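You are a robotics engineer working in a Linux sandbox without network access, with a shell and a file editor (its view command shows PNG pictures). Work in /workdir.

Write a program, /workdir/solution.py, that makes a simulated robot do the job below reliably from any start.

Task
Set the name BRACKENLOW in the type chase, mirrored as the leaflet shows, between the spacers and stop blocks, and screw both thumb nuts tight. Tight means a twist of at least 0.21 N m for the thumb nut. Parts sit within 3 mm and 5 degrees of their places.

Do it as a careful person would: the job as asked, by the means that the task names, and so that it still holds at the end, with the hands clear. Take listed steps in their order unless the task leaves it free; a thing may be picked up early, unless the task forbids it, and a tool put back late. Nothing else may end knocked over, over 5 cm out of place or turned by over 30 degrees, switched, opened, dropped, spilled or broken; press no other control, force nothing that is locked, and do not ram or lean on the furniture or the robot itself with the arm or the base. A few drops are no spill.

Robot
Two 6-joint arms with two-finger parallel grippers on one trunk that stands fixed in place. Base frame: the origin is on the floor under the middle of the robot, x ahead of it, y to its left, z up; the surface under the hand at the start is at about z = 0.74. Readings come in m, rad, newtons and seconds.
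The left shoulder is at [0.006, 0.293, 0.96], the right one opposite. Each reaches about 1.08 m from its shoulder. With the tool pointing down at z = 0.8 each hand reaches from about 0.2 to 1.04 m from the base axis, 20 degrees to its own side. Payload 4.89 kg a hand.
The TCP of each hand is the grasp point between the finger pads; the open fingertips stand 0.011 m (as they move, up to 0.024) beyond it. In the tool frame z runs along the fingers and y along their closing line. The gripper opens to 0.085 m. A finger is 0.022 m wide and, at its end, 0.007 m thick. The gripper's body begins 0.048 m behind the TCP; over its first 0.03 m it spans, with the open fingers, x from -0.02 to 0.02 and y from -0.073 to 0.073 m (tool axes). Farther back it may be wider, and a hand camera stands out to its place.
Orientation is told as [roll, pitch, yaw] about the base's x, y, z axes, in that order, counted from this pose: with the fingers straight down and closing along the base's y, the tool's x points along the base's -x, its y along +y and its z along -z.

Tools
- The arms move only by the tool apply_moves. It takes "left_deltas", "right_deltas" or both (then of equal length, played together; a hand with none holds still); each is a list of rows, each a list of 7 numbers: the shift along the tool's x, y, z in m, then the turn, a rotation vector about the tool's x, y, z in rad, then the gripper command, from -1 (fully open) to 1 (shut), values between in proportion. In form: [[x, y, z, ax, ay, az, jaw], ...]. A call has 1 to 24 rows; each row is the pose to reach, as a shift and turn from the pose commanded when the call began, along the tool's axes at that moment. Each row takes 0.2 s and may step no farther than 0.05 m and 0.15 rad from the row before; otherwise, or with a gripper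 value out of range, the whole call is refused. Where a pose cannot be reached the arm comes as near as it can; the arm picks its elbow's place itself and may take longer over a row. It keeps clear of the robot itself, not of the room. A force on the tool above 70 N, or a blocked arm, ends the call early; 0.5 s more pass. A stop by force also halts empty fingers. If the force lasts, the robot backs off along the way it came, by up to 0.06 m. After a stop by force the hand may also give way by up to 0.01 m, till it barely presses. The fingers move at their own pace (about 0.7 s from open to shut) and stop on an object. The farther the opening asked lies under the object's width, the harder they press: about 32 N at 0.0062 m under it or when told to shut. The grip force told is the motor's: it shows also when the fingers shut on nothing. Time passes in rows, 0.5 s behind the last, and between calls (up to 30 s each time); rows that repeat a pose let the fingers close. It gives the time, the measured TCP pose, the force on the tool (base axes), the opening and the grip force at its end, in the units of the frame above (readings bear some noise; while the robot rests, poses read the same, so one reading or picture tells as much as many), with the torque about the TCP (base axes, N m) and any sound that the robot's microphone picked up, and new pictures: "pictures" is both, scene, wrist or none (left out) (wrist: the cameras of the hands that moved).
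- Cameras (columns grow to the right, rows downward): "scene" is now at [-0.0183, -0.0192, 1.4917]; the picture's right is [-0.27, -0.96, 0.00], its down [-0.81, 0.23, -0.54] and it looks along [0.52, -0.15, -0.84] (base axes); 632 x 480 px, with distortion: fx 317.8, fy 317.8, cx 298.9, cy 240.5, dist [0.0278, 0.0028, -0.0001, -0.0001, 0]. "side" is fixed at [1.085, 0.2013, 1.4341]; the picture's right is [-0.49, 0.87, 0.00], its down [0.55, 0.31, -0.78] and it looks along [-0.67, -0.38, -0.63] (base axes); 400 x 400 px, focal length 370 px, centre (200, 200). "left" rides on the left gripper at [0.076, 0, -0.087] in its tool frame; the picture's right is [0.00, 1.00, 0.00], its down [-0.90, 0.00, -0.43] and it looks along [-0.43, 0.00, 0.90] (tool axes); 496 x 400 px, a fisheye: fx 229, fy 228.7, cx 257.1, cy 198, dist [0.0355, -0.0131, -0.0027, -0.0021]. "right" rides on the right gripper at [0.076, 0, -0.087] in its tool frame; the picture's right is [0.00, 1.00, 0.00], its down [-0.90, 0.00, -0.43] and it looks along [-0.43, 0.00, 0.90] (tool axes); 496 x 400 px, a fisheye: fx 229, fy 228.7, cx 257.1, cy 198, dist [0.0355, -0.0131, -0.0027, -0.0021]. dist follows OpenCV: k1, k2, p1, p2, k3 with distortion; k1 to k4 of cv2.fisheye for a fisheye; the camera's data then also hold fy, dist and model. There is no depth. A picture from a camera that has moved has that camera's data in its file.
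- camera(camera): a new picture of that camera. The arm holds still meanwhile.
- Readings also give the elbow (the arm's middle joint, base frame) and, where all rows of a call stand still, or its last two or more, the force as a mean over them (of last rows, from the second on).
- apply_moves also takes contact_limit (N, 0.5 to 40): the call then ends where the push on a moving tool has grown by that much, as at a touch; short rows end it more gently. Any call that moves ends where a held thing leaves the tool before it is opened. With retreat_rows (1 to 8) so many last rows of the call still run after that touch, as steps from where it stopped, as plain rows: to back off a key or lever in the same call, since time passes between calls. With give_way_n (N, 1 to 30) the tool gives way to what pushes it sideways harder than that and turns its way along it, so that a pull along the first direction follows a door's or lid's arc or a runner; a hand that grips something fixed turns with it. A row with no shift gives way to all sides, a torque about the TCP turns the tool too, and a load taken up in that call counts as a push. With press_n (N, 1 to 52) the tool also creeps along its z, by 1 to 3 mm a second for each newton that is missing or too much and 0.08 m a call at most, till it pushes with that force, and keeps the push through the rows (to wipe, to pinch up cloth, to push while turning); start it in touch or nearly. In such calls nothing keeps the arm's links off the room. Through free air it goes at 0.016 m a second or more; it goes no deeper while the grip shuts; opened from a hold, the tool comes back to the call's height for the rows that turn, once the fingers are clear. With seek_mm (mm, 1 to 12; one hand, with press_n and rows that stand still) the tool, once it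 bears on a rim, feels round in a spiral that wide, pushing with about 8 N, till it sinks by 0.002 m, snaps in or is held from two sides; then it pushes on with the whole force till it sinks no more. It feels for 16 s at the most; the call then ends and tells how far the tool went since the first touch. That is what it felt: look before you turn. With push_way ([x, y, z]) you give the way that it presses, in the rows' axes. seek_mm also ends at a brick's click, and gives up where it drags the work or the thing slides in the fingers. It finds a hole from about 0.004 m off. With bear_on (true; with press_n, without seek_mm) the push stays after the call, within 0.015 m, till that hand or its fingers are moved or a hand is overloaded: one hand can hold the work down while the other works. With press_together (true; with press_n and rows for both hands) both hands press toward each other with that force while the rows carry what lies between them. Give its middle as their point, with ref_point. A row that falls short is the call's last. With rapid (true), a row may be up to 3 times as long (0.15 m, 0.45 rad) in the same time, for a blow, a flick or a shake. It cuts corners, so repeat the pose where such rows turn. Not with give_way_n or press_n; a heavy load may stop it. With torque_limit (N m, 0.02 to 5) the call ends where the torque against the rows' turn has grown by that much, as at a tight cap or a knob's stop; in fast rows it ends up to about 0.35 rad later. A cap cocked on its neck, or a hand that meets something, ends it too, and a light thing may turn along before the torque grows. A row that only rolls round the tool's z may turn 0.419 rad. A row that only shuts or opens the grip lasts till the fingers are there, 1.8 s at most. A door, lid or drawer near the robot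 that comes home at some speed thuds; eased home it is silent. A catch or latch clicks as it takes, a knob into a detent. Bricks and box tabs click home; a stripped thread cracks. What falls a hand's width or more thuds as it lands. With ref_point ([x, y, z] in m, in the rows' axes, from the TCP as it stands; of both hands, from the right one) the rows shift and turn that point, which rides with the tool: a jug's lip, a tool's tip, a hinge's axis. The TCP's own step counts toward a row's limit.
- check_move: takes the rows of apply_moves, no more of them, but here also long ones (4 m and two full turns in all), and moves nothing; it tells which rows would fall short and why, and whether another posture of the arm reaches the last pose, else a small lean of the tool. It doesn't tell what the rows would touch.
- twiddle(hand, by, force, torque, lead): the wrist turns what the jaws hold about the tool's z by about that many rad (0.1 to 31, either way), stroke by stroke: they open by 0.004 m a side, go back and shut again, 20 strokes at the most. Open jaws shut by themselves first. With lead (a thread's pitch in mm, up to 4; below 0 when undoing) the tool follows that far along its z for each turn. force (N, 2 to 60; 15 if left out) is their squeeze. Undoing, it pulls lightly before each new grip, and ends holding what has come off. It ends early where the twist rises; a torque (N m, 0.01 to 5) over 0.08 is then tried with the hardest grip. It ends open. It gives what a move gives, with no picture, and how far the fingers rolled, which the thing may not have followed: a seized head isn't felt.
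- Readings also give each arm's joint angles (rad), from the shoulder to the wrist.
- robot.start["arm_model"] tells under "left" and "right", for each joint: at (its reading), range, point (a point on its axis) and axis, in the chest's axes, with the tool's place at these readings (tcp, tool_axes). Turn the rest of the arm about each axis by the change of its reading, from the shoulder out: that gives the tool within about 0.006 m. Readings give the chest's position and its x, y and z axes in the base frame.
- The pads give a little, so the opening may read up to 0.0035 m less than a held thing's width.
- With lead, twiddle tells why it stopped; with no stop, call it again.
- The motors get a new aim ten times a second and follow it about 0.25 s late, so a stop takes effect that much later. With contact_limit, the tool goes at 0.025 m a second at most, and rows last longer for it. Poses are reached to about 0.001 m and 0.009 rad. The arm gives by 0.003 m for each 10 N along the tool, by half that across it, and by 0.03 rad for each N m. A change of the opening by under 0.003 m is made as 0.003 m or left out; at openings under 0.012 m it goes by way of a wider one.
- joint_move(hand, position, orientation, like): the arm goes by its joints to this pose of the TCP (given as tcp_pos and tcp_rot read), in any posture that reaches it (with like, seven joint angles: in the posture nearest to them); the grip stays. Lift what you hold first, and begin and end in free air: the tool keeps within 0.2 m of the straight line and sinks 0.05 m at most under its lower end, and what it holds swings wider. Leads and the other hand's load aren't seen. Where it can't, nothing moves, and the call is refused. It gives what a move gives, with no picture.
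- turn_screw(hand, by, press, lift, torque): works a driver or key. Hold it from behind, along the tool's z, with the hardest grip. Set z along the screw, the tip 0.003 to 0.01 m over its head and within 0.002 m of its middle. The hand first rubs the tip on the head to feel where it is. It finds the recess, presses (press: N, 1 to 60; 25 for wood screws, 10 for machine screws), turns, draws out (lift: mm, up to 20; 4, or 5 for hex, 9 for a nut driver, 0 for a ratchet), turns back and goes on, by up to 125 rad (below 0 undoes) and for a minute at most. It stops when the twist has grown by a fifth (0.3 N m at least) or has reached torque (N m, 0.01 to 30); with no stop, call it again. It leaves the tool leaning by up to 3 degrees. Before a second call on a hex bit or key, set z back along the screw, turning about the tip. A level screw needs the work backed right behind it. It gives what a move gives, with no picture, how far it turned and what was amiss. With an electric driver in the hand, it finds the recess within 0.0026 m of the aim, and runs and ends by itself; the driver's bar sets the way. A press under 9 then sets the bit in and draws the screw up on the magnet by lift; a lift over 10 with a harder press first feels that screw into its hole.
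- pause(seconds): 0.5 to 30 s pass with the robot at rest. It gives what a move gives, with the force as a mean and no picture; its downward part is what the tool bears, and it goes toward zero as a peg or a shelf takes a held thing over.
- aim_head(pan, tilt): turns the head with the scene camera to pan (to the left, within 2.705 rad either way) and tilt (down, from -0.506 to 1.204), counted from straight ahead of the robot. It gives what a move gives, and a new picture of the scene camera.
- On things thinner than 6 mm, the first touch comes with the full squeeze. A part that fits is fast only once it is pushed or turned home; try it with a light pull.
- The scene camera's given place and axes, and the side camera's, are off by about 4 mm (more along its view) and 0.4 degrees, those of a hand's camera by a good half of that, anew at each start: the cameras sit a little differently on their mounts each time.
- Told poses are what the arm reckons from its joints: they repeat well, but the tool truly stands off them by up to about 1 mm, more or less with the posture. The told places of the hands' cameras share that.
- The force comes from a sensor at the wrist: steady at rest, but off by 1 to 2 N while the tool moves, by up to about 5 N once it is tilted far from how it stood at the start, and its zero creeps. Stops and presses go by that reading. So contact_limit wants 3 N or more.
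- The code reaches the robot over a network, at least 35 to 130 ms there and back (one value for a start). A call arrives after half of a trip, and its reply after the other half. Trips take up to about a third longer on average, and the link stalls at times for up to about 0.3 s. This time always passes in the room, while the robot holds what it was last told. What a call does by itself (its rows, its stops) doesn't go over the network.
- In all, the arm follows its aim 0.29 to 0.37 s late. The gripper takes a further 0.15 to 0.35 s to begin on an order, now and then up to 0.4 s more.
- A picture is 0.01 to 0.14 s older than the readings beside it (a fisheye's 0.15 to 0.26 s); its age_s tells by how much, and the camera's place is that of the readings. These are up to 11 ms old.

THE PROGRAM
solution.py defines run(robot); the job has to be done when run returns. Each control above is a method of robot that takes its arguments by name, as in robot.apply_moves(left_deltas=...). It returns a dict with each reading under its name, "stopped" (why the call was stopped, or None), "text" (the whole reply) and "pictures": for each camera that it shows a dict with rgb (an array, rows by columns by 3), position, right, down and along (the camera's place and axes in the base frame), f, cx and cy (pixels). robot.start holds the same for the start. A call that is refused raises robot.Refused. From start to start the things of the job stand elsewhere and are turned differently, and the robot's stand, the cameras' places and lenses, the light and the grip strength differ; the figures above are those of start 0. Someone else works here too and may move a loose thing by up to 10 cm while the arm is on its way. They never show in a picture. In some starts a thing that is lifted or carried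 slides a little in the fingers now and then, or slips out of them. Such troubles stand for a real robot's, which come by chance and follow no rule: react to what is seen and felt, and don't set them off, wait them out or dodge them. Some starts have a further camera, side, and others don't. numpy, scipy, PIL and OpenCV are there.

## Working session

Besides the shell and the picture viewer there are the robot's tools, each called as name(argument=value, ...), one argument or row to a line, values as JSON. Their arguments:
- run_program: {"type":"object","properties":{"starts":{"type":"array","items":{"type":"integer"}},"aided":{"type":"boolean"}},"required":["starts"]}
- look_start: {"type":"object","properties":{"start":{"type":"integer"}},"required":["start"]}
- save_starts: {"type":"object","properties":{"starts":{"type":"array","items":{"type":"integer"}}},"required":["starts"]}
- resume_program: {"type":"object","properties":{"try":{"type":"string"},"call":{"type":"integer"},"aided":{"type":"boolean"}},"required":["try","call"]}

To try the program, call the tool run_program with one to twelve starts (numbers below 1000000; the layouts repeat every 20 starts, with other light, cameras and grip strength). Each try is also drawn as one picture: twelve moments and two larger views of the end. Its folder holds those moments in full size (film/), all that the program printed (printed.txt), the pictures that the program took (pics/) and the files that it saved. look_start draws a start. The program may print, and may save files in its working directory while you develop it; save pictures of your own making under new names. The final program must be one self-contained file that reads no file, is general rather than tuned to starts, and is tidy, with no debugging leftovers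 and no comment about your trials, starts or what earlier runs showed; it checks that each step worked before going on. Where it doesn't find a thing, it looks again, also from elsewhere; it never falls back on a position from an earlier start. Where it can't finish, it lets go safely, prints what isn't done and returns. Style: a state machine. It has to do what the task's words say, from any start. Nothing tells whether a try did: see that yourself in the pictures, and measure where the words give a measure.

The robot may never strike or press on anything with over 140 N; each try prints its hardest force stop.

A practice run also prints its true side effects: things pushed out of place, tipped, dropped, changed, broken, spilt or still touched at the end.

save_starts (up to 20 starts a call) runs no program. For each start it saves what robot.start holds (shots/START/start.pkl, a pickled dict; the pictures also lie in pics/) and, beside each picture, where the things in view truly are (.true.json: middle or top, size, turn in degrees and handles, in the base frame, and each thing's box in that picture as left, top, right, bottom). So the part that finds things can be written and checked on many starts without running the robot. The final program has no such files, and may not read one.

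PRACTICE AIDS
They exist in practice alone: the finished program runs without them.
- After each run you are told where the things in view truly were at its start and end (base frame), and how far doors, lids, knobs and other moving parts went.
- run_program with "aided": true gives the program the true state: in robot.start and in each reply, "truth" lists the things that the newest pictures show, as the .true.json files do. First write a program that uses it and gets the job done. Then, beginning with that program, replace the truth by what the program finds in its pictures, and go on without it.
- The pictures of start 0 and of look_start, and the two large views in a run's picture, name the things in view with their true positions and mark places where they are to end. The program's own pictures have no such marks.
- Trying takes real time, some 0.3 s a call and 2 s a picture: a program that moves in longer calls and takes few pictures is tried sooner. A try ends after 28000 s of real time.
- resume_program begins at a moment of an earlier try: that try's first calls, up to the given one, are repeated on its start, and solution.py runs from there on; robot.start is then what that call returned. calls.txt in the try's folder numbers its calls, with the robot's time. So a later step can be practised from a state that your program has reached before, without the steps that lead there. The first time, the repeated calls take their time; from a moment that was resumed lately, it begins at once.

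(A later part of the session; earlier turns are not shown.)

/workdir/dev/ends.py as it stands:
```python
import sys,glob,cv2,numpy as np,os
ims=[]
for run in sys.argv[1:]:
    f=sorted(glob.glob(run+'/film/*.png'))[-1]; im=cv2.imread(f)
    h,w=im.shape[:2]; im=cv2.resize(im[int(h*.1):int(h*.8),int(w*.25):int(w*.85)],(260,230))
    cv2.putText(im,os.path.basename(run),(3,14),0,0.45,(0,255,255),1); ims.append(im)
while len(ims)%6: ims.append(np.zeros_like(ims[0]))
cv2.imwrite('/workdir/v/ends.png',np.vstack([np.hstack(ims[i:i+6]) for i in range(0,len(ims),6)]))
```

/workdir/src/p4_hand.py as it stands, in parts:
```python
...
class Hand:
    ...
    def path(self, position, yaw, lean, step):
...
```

run_program(
  starts=[100,101,102,103,104,105,106,107,108,109],
)

```text
start 100: the program ran to its end; ended at 1000 s after 331 calls; force stops 0; side effects: none; picture: runs/027_start100/film.png
truly, at the start (base frame, m): type chase middle [0.445, -0.237, 0.765], turned 178.0 degrees; brass letter w middle [0.426, -0.037, 0.755], turned 154.0 degrees; brass letter o middle [0.576, -0.088, 0.755], turned 174.0 degrees; brass letter l middle [0.552, -0.031, 0.755], turned -164.0 degrees; brass letter n middle [0.38, -0.037, 0.755], turned -180.0 degrees; brass letter e middle [0.374, -0.095, 0.755], turned 160.0 degrees; brass letter k middle [0.64, -0.188, 0.755], turned -153.0 degrees; brass letter c middle [0.645, -0.039, 0.755], turned 157.0 degrees; brass letter a middle [0.3, -0.039, 0.755], turned 158.0 degrees; brass letter r middle [0.493, -0.045, 0.755], turned 14.0 degrees; brass letter b middle [0.52, -0.115, 0.755], turned -179.0 degrees; silver spacer middle [0.485, -0.122, 0.753], turned -2.0 degrees; black stop block middle [0.514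, -0.287, 0.755], turned 173.0 degrees; silver spacer middle [0.43, -0.091, 0.753], turned 55.0 degrees; black stop block middle [0.351, -0.249, 0.755], turned -162.0 degrees; thumb nut middle [0.64, -0.276, 0.75], turned 161.0 degrees
truly, at the end (base frame, m): type chase middle [0.445, -0.237, 0.765], turned 178.0 degrees; brass letter w middle [0.537, -0.186, 0.763], turned 178.0 degrees; brass letter o middle [0.511, -0.186, 0.763], turned 178.0 degrees; brass letter l middle [0.491, -0.185, 0.763], turned 178.0 degrees; brass letter n middle [0.472, -0.184, 0.763], turned 178.0 degrees; brass letter e middle [0.452, -0.184, 0.763], turned 178.0 degrees; brass letter k middle [0.433, -0.184, 0.763], turned 178.0 degrees; brass letter c middle [0.413, -0.182, 0.763], turned 178.0 degrees; brass letter a middle [0.393, -0.183, 0.763], turned 178.0 degrees; brass letter r middle [0.372, -0.182, 0.763], turned 178.0 degrees; brass letter b middle [0.352, -0.181, 0.763], turned 179.0 degrees; silver spacer middle [0.557, -0.187, 0.761], turned -2.0 degrees; black stop block middle [0.579, -0.188, 0.763], turned 178.0 degrees; silver spacer middle [0.335, -0.181, 0.761], turned -2.0 degrees; black stop block middle [0.313, -0.18, 0.763], turned 178.0 degrees; thumb nut middle [0.579, -0.188, 0.782], turned -159.0 degrees
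The name is set and locked.

start 101: the program ran to its end; ended at 1095 s after 378 calls; force stops 0; side effects: none; picture: runs/027_start101/film.png
truly, at the start (base frame, m): type chase middle [0.439, -0.241, 0.765], turned -178.0 degrees; brass letter w middle [0.439, -0.045, 0.755], turned -163.0 degrees; brass letter o middle [0.576, -0.093, 0.755], turned -3.0 degrees; brass letter l middle [0.578, -0.027, 0.755], turned 180.0 degrees; brass letter n middle [0.349, -0.1, 0.755], turned 46.0 degrees; brass letter e middle [0.297, -0.065, 0.755], turned 152.0 degrees; brass letter k middle [0.649, -0.104, 0.755], turned 178.0 degrees; brass letter c middle [0.619, -0.057, 0.755], turned -58.0 degrees; brass letter a middle [0.341, -0.055, 0.755], turned -178.0 degrees; brass letter r middle [0.507, -0.045, 0.755], turned 178.0 degrees; brass letter b middle [0.513, -0.108, 0.755], turned -174.0 degrees; silver spacer middle [0.473, -0.1, 0.753], turned -159.0 degrees; black stop block middle [0.635, -0.183, 0.755], turned -168.0 degrees; silver spacer middle [0.413, -0.123, 0.753], turned 166.0 degrees; black stop block middle [0.3, -0.253, 0.755], turned -152.0 degrees; thumb nut middle [0.637, -0.238, 0.75], turned -165.0 degrees
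truly, at the end (base frame, m): type chase middle [0.439, -0.24, 0.765], turned -178.0 degrees; brass letter w middle [0.528, -0.184, 0.763], turned -178.0 degrees; brass letter o middle [0.502, -0.185, 0.763], turned 2.0 degrees; brass letter l middle [0.482, -0.186, 0.763], turned -178.0 degrees; brass letter n middle [0.463, -0.186, 0.763], turned -178.0 degrees; brass letter e middle [0.443, -0.187, 0.763], turned -178.0 degrees; brass letter k middle [0.424, -0.187, 0.763], turned -178.0 degrees; brass letter c middle [0.404, -0.188, 0.763], turned -179.0 degrees; brass letter a middle [0.384, -0.189, 0.763], turned -178.0 degrees; brass letter r middle [0.363, -0.189, 0.763], turned -178.0 degrees; brass letter b middle [0.344, -0.19, 0.763], turned -178.0 degrees; silver spacer middle [0.548, -0.183, 0.761], turned -178.0 degrees; black stop block middle [0.57, -0.184, 0.763], turned -179.0 degrees; silver spacer middle [0.326, -0.19, 0.761], turned -177.0 degrees; black stop block middle [0.304, -0.191, 0.763], turned -178.0 degrees; thumb nut middle [0.57, -0.183, 0.782], turned -122.0 degrees
pick: the fingers did not close on the spacer
The name is set and locked.

start 102: the program ran to its end; ended at 1032 s after 353 calls; force stops 0; side effects: none; picture: runs/027_start102/film.png
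truly, at the start (base frame, m): type chase middle [0.464, -0.232, 0.765], turned -177.0 degrees; brass letter w middle [0.363, -0.11, 0.755], turned 180.0 degrees; brass letter o middle [0.569, -0.108, 0.755], turned 178.0 degrees; brass letter l middle [0.601, -0.064, 0.755], turned 53.0 degrees; brass letter n middle [0.251, -0.144, 0.755], turned -166.0 degrees; brass letter e middle [0.36, -0.05, 0.755], turned -163.0 degrees; brass letter k middle [0.649, -0.098, 0.755], turned -146.0 degrees; brass letter c middle [0.644, -0.043, 0.755], turned 169.0 degrees; brass letter a middle [0.28, -0.028, 0.755], turned -167.0 degrees; brass letter r middle [0.534, -0.04, 0.755], turned 163.0 degrees; brass letter b middle [0.472, -0.061, 0.755], turned -174.0 degrees; silver spacer middle [0.477, -0.109, 0.753], turned 149.0 degrees; black stop block middle [0.639, -0.174, 0.755], turned -172.0 degrees; silver spacer middle [0.422, -0.07, 0.753], turned -151.0 degrees; black stop block middle [0.28, -0.208, 0.755], turned -173.0 degrees; thumb nut middle [0.66, -0.268, 0.75], turned 159.0 degrees
truly, at the end (base frame, m): type chase middle [0.464, -0.232, 0.765], turned -177.0 degrees; brass letter w middle [0.552, -0.174, 0.763], turned -177.0 degrees; brass letter o middle [0.526, -0.176, 0.763], turned -177.0 degrees; brass letter l middle [0.506, -0.177, 0.763], turned -177.0 degrees; brass letter n middle [0.487, -0.178, 0.763], turned -177.0 degrees; brass letter e middle [0.467, -0.179, 0.763], turned -177.0 degrees; brass letter k middle [0.448, -0.179, 0.763], turned -177.0 degrees; brass letter c middle [0.429, -0.181, 0.763], turned -177.0 degrees; brass letter a middle [0.409, -0.181, 0.763], turned -177.0 degrees; brass letter r middle [0.388, -0.183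, 0.763], turned -177.0 degrees; brass letter b middle [0.367, -0.184, 0.763], turned -177.0 degrees; silver spacer middle [0.572, -0.173, 0.761], turned -177.0 degrees; black stop block middle [0.594, -0.172, 0.763], turned -177.0 degrees; silver spacer middle [0.35, -0.184, 0.761], turned -177.0 degrees; black stop block middle [0.328, -0.185, 0.763], turned -177.0 degrees; thumb nut middle [0.594, -0.172, 0.782], turned -158.0 degrees
pick: the part has slipped out of the right hand
The name is set and locked.

start 103: the program ran to its end; ended at 1287 s after 487 calls; force stops 0; side effects: none; picture: runs/027_start103/film.png
truly, at the start (base frame, m): type chase middle [0.441, -0.338, 0.765], turned 179.0 degrees; brass letter w middle [0.361, -0.206, 0.755], turned -144.0 degrees; brass letter o middle [0.578, -0.19, 0.755], turned -155.0 degrees; brass letter l middle [0.577, -0.143, 0.755], turned -176.0 degrees; brass letter n middle [0.362, -0.131, 0.755], turned 171.0 degrees; brass letter e middle [0.315, -0.19, 0.755], turned -177.0 degrees; brass letter k middle [0.635, -0.266, 0.755], turned -154.0 degrees; brass letter c middle [0.62, -0.145, 0.755], turned -178.0 degrees; brass letter a middle [0.264, -0.187, 0.755], turned 170.0 degrees; brass letter r middle [0.526, -0.131, 0.755], turned -38.0 degrees; brass letter b middle [0.535, -0.224, 0.755], turned -176.0 degrees; silver spacer middle [0.494, -0.196, 0.753], turned 98.0 degrees; black stop block middle [0.512, -0.345, 0.755], turned -150.0 degrees; silver spacer middle [0.45, -0.205, 0.753], turned -166.0 degrees; black stop block middle [0.393, -0.33, 0.755], turned 150.0 degrees; thumb nut middle [0.652, -0.34, 0.75], turned 131.0 degrees
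truly, at the end (base frame, m): type chase middle [0.441, -0.338, 0.765], turned 179.0 degrees; brass letter w middle [0.533, -0.287, 0.763], turned 179.0 degrees; brass letter o middle [0.508, -0.286, 0.763], turned 179.0 degrees; brass letter l middle [0.487, -0.286, 0.763], turned 179.0 degrees; brass letter n middle [0.468, -0.285, 0.763], turned 179.0 degrees; brass letter e middle [0.448, -0.285, 0.763], turned 179.0 degrees; brass letter k middle [0.429, -0.285, 0.763], turned 178.0 degrees; brass letter c middle [0.409, -0.284, 0.763], turned 178.0 degrees; brass letter a middle [0.389, -0.284, 0.763], turned 178.0 degrees; brass letter r middle [0.368, -0.283, 0.763], turned 178.0 degrees; brass letter b middle [0.349, -0.282, 0.763], turned 178.0 degrees; silver spacer middle [0.332, -0.282, 0.761], turned -3.0 degrees; black stop block middle [0.575, -0.287, 0.763], turned 179.0 degrees; silver spacer middle [0.553, -0.288, 0.761], turned 179.0 degrees; black stop block middle [0.309, -0.282, 0.763], turned 179.0 degrees; thumb nut middle [0.575, -0.288, 0.782], turned -176.0 degrees
pick: the fingers did not close on the block
pick: the part has slipped out of the right hand
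carry: the nut has slid in the fingers
carry: the nut has slid in the fingers
The name is set and locked.

start 104: the program ran to its end; ended at 994 s after 333 calls; force stops 0; side effects: none; picture: runs/027_start104/film.png
truly, at the start (base frame, m): type chase middle [0.428, -0.251, 0.765], turned -179.0 degrees; brass letter w middle [0.371, -0.104, 0.755], turned 64.0 degrees; brass letter o middle [0.573, -0.115, 0.755], turned -177.0 degrees; brass letter l middle [0.574, -0.059, 0.755], turned -161.0 degrees; brass letter n middle [0.39, -0.044, 0.755], turned 170.0 degrees; brass letter e middle [0.325, -0.029, 0.755], turned 151.0 degrees; brass letter k middle [0.642, -0.173, 0.755], turned -127.0 degrees; brass letter c middle [0.622, -0.026, 0.755], turned -157.0 degrees; brass letter a middle [0.269, -0.09, 0.755], turned 136.0 degrees; brass letter r middle [0.502, -0.035, 0.755], turned -146.0 degrees; brass letter b middle [0.51, -0.098, 0.755], turned 163.0 degrees; silver spacer middle [0.457, -0.078, 0.753], turned 177.0 degrees; black stop block middle [0.488, -0.282, 0.755], turned -160.0 degrees; silver spacer middle [0.475, -0.139, 0.753], turned 177.0 degrees; black stop block middle [0.291, -0.275, 0.755], turned -166.0 degrees; thumb nut middle [0.639, -0.282, 0.75], turned 155.0 degrees
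truly, at the end (base frame, m): type chase middle [0.428, -0.251, 0.765], turned -179.0 degrees; brass letter w middle [0.518, -0.196, 0.763], turned -178.0 degrees; brass letter o middle [0.492, -0.197, 0.763], turned -178.0 degrees; brass letter l middle [0.473, -0.197, 0.763], turned -178.0 degrees; brass letter n middle [0.453, -0.198, 0.763], turned -179.0 degrees; brass letter e middle [0.433, -0.199, 0.763], turned -179.0 degrees; brass letter k middle [0.414, -0.199, 0.763], turned -179.0 degrees; brass letter c middle [0.394, -0.199, 0.763], turned -179.0 degrees; brass letter a middle [0.374, -0.2, 0.763], turned -179.0 degrees; brass letter r middle [0.353, -0.2, 0.763], turned -179.0 degrees; brass letter b middle [0.332, -0.2, 0.763], turned -179.0 degrees; silver spacer middle [0.316, -0.201, 0.761], turned -178.0 degrees; black stop block middle [0.56, -0.195, 0.763], turned -178.0 degrees; silver spacer middle [0.538, -0.196, 0.761], turned -178.0 degrees; black stop block middle [0.293, -0.202, 0.763], turned -179.0 degrees; thumb nut middle [0.56, -0.195, 0.782], turned -160.0 degrees
The name is set and locked.

start 105: the program ran to its end; ended at 1119 s after 378 calls; force stops 0; side effects: none; picture: runs/027_start105/film.png
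truly, at the start (base frame, m): type chase middle [0.451, -0.246, 0.765], turned -179.0 degrees; brass letter w middle [0.446, -0.063, 0.755], turned -178.0 degrees; brass letter o middle [0.571, -0.115, 0.755], turned 159.0 degrees; brass letter l middle [0.554, -0.046, 0.755], turned 151.0 degrees; brass letter n middle [0.346, -0.088, 0.755], turned 176.0 degrees; brass letter e middle [0.342, -0.132, 0.755], turned -144.0 degrees; brass letter k middle [0.66, -0.161, 0.755], turned 42.0 degrees; brass letter c middle [0.632, -0.034, 0.755], turned -142.0 degrees; brass letter a middle [0.258, -0.066, 0.755], turned -167.0 degrees; brass letter r middle [0.499, -0.04, 0.755], turned 163.0 degrees; brass letter b middle [0.388, -0.061, 0.755], turned 157.0 degrees; silver spacer middle [0.528, -0.132, 0.753], turned -179.0 degrees; black stop block middle [0.569, -0.254, 0.755], turned -144.0 degrees; silver spacer middle [0.433, -0.131, 0.753], turned 180.0 degrees; black stop block middle [0.277, -0.226, 0.755], turned -171.0 degrees; thumb nut middle [0.646, -0.238, 0.75], turned -171.0 degrees
truly, at the end (base frame, m): type chase middle [0.45, -0.246, 0.765], turned -180.0 degrees; brass letter w middle [0.541, -0.192, 0.763], turned -179.0 degrees; brass letter o middle [0.515, -0.192, 0.763], turned -179.0 degrees; brass letter l middle [0.495, -0.192, 0.763], turned -179.0 degrees; brass letter n middle [0.476, -0.192, 0.763], turned -179.0 degrees; brass letter e middle [0.456, -0.192, 0.763], turned -180.0 degrees; brass letter k middle [0.437, -0.192, 0.763], turned -179.0 degrees; brass letter c middle [0.417, -0.193, 0.763], turned -179.0 degrees; brass letter a middle [0.398, -0.193, 0.763], turned -179.0 degrees; brass letter r middle [0.377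, -0.193, 0.763], turned -180.0 degrees; brass letter b middle [0.357, -0.194, 0.763], turned -180.0 degrees; silver spacer middle [0.561, -0.192, 0.761], turned -180.0 degrees; black stop block middle [0.583, -0.192, 0.763], turned -180.0 degrees; silver spacer middle [0.34, -0.194, 0.761], turned -180.0 degrees; black stop block middle [0.317, -0.193, 0.763], turned -180.0 degrees; thumb nut middle [0.583, -0.192, 0.782], turned -132.0 degrees
look_at_part: the spacer is no longer where it was
The name is set and locked.

start 106: the program ran to its end; ended at 1133 s after 371 calls; force stops 0; side effects: none; picture: runs/027_start106/film.png
truly, at the start (base frame, m): type chase middle [0.445, -0.285, 0.765], turned 180.0 degrees; brass letter w middle [0.365, -0.158, 0.755], turned -173.0 degrees; brass letter o middle [0.638, -0.272, 0.755], turned 168.0 degrees; brass letter l middle [0.571, -0.103, 0.755], turned 174.0 degrees; brass letter n middle [0.356, -0.102, 0.755], turned -69.0 degrees; brass letter e middle [0.259, -0.161, 0.755], turned 179.0 degrees; brass letter k middle [0.645, -0.21, 0.755], turned -167.0 degrees; brass letter c middle [0.637, -0.127, 0.755], turned -172.0 degrees; brass letter a middle [0.286, -0.073, 0.755], turned 167.0 degrees; brass letter r middle [0.598, -0.146, 0.755], turned -167.0 degrees; brass letter b middle [0.512, -0.124, 0.755], turned 147.0 degrees; silver spacer middle [0.463, -0.144, 0.753], turned -178.0 degrees; black stop block middle [0.529, -0.342, 0.755], turned -148.0 degrees; silver spacer middle [0.417, -0.111, 0.753], turned 179.0 degrees; black stop block middle [0.333, -0.325, 0.755], turned 161.0 degrees; thumb nut middle [0.635, -0.327, 0.75], turned -178.0 degrees
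truly, at the end (base frame, m): type chase middle [0.445, -0.286, 0.765], turned 180.0 degrees; brass letter w middle [0.536, -0.233, 0.763], turned 180.0 degrees; brass letter o middle [0.51, -0.234, 0.763], turned 180.0 degrees; brass letter l middle [0.49, -0.233, 0.763], turned 180.0 degrees; brass letter n middle [0.471, -0.233, 0.763], turned 180.0 degrees; brass letter e middle [0.451, -0.233, 0.763], turned 180.0 degrees; brass letter k middle [0.432, -0.233, 0.763], turned 180.0 degrees; brass letter c middle [0.412, -0.232, 0.763], turned 180.0 degrees; brass letter a middle [0.392, -0.232, 0.763], turned 180.0 degrees; brass letter r middle [0.371, -0.233, 0.763], turned 180.0 degrees; brass letter b middle [0.352, -0.232, 0.763], turned 180.0 degrees; silver spacer middle [0.556, -0.234, 0.761], turned 180.0 degrees; black stop block middle [0.578, -0.234, 0.763], turned 180.0 degrees; silver spacer middle [0.334, -0.232, 0.761], turned 180.0 degrees; black stop block middle [0.312, -0.232, 0.763], turned 180.0 degrees; thumb nut middle [0.578, -0.234, 0.782], turned -130.0 degrees
pick: the fingers did not close on the W
The name is set and locked.

start 107: the program ran to its end; ended at 979 s after 336 calls; force stops 0; side effects: none; picture: runs/027_start107/film.png
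truly, at the start (base frame, m): type chase middle [0.439, -0.245, 0.765], turned 179.0 degrees; brass letter w middle [0.436, -0.061, 0.755], turned -179.0 degrees; brass letter o middle [0.565, -0.1, 0.755], turned 177.0 degrees; brass letter l middle [0.604, -0.038, 0.755], turned 153.0 degrees; brass letter n middle [0.375, -0.056, 0.755], turned 174.0 degrees; brass letter e middle [0.343, -0.132, 0.755], turned -5.0 degrees; brass letter k middle [0.65, -0.111, 0.755], turned 180.0 degrees; brass letter c middle [0.607, -0.089, 0.755], turned -164.0 degrees; brass letter a middle [0.286, -0.043, 0.755], turned -164.0 degrees; brass letter r middle [0.504, -0.026, 0.755], turned -153.0 degrees; brass letter b middle [0.525, -0.11, 0.755], turned 177.0 degrees; silver spacer middle [0.383, -0.12, 0.753], turned -157.0 degrees; black stop block middle [0.637, -0.158, 0.755], turned 155.0 degrees; silver spacer middle [0.43, -0.111, 0.753], turned 154.0 degrees; black stop block middle [0.254, -0.171, 0.755], turned -162.0 degrees; thumb nut middle [0.63, -0.23, 0.75], turned -178.0 degrees
truly, at the end (base frame, m): type chase middle [0.439, -0.245, 0.765], turned 179.0 degrees; brass letter w middle [0.531, -0.194, 0.763], turned 179.0 degrees; brass letter o middle [0.505, -0.193, 0.763], turned 179.0 degrees; brass letter l middle [0.485, -0.193, 0.763], turned 179.0 degrees; brass letter n middle [0.466, -0.193, 0.763], turned 179.0 degrees; brass letter e middle [0.446, -0.192, 0.763], turned 179.0 degrees; brass letter k middle [0.427, -0.192, 0.763], turned 179.0 degrees; brass letter c middle [0.408, -0.191, 0.763], turned 178.0 degrees; brass letter a middle [0.388, -0.191, 0.763], turned 178.0 degrees; brass letter r middle [0.367, -0.19, 0.763],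 turned 178.0 degrees; brass letter b middle [0.347, -0.19, 0.763], turned 179.0 degrees; silver spacer middle [0.329, -0.19, 0.761], turned 179.0 degrees; black stop block middle [0.573, -0.195, 0.763], turned 179.0 degrees; silver spacer middle [0.551, -0.195, 0.761], turned 179.0 degrees; black stop block middle [0.307, -0.189, 0.763], turned 179.0 degrees; thumb nut middle [0.573, -0.195, 0.782], turned -147.0 degrees
The name is set and locked.

start 108: the program ran to its end; ended at 1068 s after 389 calls; force stops 0; side effects: none; picture: runs/027_start108/film.png
truly, at the start (base frame, m): type chase middle [0.445, -0.348, 0.765], turned -180.0 degrees; brass letter w middle [0.444, -0.163, 0.755], turned 160.0 degrees; brass letter o middle [0.575, -0.228, 0.755], turned 165.0 degrees; brass letter l middle [0.557, -0.145, 0.755], turned -169.0 degrees; brass letter n middle [0.353, -0.142, 0.755], turned 152.0 degrees; brass letter e middle [0.291, -0.18, 0.755], turned 160.0 degrees; brass letter k middle [0.643, -0.204, 0.755], turned -153.0 degrees; brass letter c middle [0.631, -0.133, 0.755], turned 170.0 degrees; brass letter a middle [0.255, -0.266, 0.755], turned 93.0 degrees; brass letter r middle [0.502, -0.136, 0.755], turned 172.0 degrees; brass letter b middle [0.51, -0.195, 0.755], turned 161.0 degrees; silver spacer middle [0.379, -0.197, 0.753], turned 169.0 degrees; black stop block middle [0.573, -0.343, 0.755], turned -165.0 degrees; silver spacer middle [0.336, -0.228, 0.753], turned -164.0 degrees; black stop block middle [0.337, -0.371, 0.755], turned -147.0 degrees; thumb nut middle [0.634, -0.323, 0.75], turned 172.0 degrees
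truly, at the end (base frame, m): type chase middle [0.445, -0.348, 0.765], turned 180.0 degrees; brass letter w middle [0.536, -0.295, 0.763], turned 180.0 degrees; brass letter o middle [0.51, -0.295, 0.763], turned 180.0 degrees; brass letter l middle [0.49, -0.295, 0.763], turned -180.0 degrees; brass letter n middle [0.471, -0.295, 0.763], turned -180.0 degrees; brass letter e middle [0.451, -0.295, 0.763], turned 180.0 degrees; brass letter k middle [0.432, -0.295, 0.763], turned 180.0 degrees; brass letter c middle [0.412, -0.295, 0.763], turned 180.0 degrees; brass letter a middle [0.392, -0.295, 0.763], turned -180.0 degrees; brass letter r middle [0.371, -0.295, 0.763], turned 180.0 degrees; brass letter b middle [0.351, -0.295, 0.763], turned 180.0 degrees; silver spacer middle [0.556, -0.295, 0.761], turned 180.0 degrees; black stop block middle [0.579, -0.295, 0.763], turned 0.0 degrees; silver spacer middle [0.335, -0.295, 0.761], turned -180.0 degrees; black stop block middle [0.312, -0.295, 0.763], turned 0.0 degrees; thumb nut middle [0.578, -0.295, 0.782], turned -144.0 degrees
look_at_part: the O is no longer where it was
The name is set and locked.

start 109: the program ran to its end; ended at 988 s after 336 calls; force stops 0; side effects: none; picture: runs/027_start109/film.png
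truly, at the start (base frame, m): type chase middle [0.44, -0.24, 0.765], turned -179.0 degrees; brass letter w middle [0.434, -0.042, 0.755], turned 179.0 degrees; brass letter o middle [0.573, -0.118, 0.755], turned -48.0 degrees; brass letter l middle [0.584, -0.048, 0.755], turned -173.0 degrees; brass letter n middle [0.26, -0.124, 0.755], turned -172.0 degrees; brass letter e middle [0.25, -0.181, 0.755], turned 158.0 degrees; brass letter k middle [0.642, -0.098, 0.755], turned -168.0 degrees; brass letter c middle [0.634, -0.035, 0.755], turned 173.0 degrees; brass letter a middle [0.254, -0.059, 0.755], turned 180.0 degrees; brass letter r middle [0.538, -0.039, 0.755], turned -169.0 degrees; brass letter b middle [0.496, -0.062, 0.755], turned -154.0 degrees; silver spacer middle [0.458, -0.105, 0.753], turned 167.0 degrees; black stop block middle [0.509, -0.284, 0.755], turned -156.0 degrees; silver spacer middle [0.381, -0.102, 0.753], turned -150.0 degrees; black stop block middle [0.33, -0.236, 0.755], turned -175.0 degrees; thumb nut middle [0.633, -0.292, 0.75], turned 171.0 degrees
truly, at the end (base frame, m): type chase middle [0.44, -0.24, 0.765], turned -179.0 degrees; brass letter w middle [0.53, -0.185, 0.763], turned -179.0 degrees; brass letter o middle [0.504, -0.185, 0.763], turned 2.0 degrees; brass letter l middle [0.484, -0.185, 0.763], turned -179.0 degrees; brass letter n middle [0.465, -0.186, 0.763], turned -179.0 degrees; brass letter e middle [0.445, -0.186, 0.763], turned -179.0 degrees; brass letter k middle [0.426, -0.187, 0.763], turned -178.0 degrees; brass letter c middle [0.406, -0.187, 0.763], turned -178.0 degrees; brass letter a middle [0.386, -0.188, 0.763], turned -178.0 degrees; brass letter r middle [0.365, -0.188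, 0.763], turned -178.0 degrees; brass letter b middle [0.346, -0.189, 0.763], turned -179.0 degrees; silver spacer middle [0.55, -0.184, 0.761], turned -179.0 degrees; black stop block middle [0.572, -0.183, 0.763], turned -179.0 degrees; silver spacer middle [0.329, -0.19, 0.761], turned -178.0 degrees; black stop block middle [0.306, -0.19, 0.763], turned -179.0 degrees; thumb nut middle [0.572, -0.183, 0.782], turned -145.0 degrees
The name is set and locked.
```

```bash
cd /workdir && cp solution.py dev/final_027.py && ls runs/027_start103 runs/027_start103/film && ls runs/027_start103/pics | tail -8 && tail -32 runs/027_start103/calls.txt && python dev/ends.py runs/027_*
```

```text
runs/027_start103:
calls.txt
film
film.png
pics
printed.txt
solution.py

runs/027_start103/film:
00_0s.png
01_40s.png
02_83s.png
03_138s.png
04_196s.png
05_278s.png
06_385s.png
07_532s.png
08_698s.png
09_930s.png
10_1091s.png
11_1287s.png
540_right.json
540_right.png
541_right.json
541_right.png
542_right.json
542_right.png
543_right.json
543_right.png
456 1082.6 s check_move
457 1083.7 s apply_moves
458 1085.1 s apply_moves
459 1087.8 s apply_moves
460 1089.9 s apply_moves
461 1091.3 s apply_moves
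462 1093.0 s apply_moves
463 1095.2 s apply_moves
464 1097.5 s apply_moves
465 1101.4 s apply_moves
466 1105.0 s apply_moves
467 1167.8 s twiddle
468 1168.6 s apply_moves
469 1231.1 s twiddle
470 1232.1 s apply_moves
471 1258.2 s twiddle
472 1259.1 s apply_moves
473 1260.5 s apply_moves
474 1261.8 s apply_moves
475 1263.0 s apply_moves
476 1264.3 s apply_moves
477 1265.5 s apply_moves
478 1266.8 s apply_moves
479 1268.0 s apply_moves
480 1269.1 s apply_moves
481 1270.7 s apply_moves
482 1274.5 s apply_moves
483 1276.3 s apply_moves
484 1278.3 s apply_moves
485 1280.3 s apply_moves
486 1284.8 s apply_moves
487 1287.3 s apply_moves
```

View /workdir/v/ends.png

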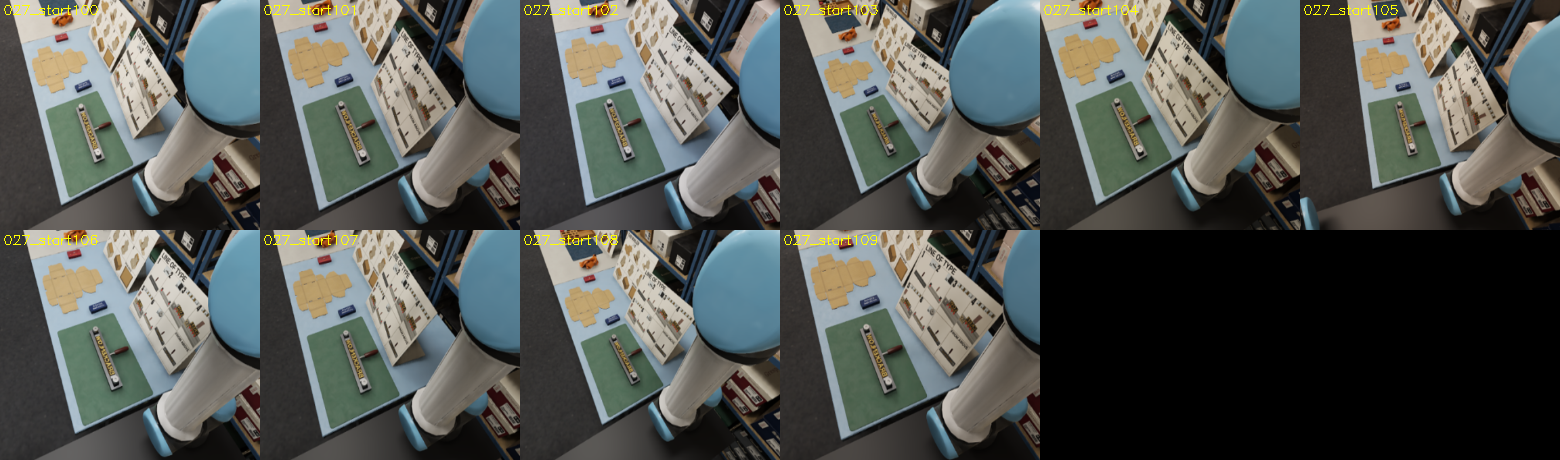

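```bash
cd /workdir && cat > dev/close.py <<'E'
import sys,glob,cv2,numpy as np,os
ims=[]
for run in sys.argv[1:]:
    f=sorted(glob.glob(run+'/pics/*t.png'))[-1]; im=cv2.imread(f)[20:250,110:420]
    im=cv2.resize(im,None,fx=1.25,fy=1.25,interpolation=cv2.INTER_CUBIC)
    cv2.putText(im,os.path.basename(run),(3,14),0,0.5,(0,255,255),1); ims.append(im)
while len(ims)%4: ims.append(np.zeros_like(ims[0]))
cv2.imwrite('/workdir/v/close.png',np.vstack([np.hstack(ims[i:i+4]) for i in range(0,len(ims),4)]))
E
python dev/close.py runs/027_*; for r in runs/027_*; do echo -n "$(basename $r) twiddles: "; grep -c twiddle $r/calls.txt; done
```

```text
027_start100 twiddles: 6
027_start101 twiddles: 6
027_start102 twiddles: 6
027_start103 twiddles: 6
027_start104 twiddles: 6
027_start105 twiddles: 6
027_start106 twiddles: 6
027_start107 twiddles: 6
027_start108 twiddles: 6
027_start109 twiddles: 6
```

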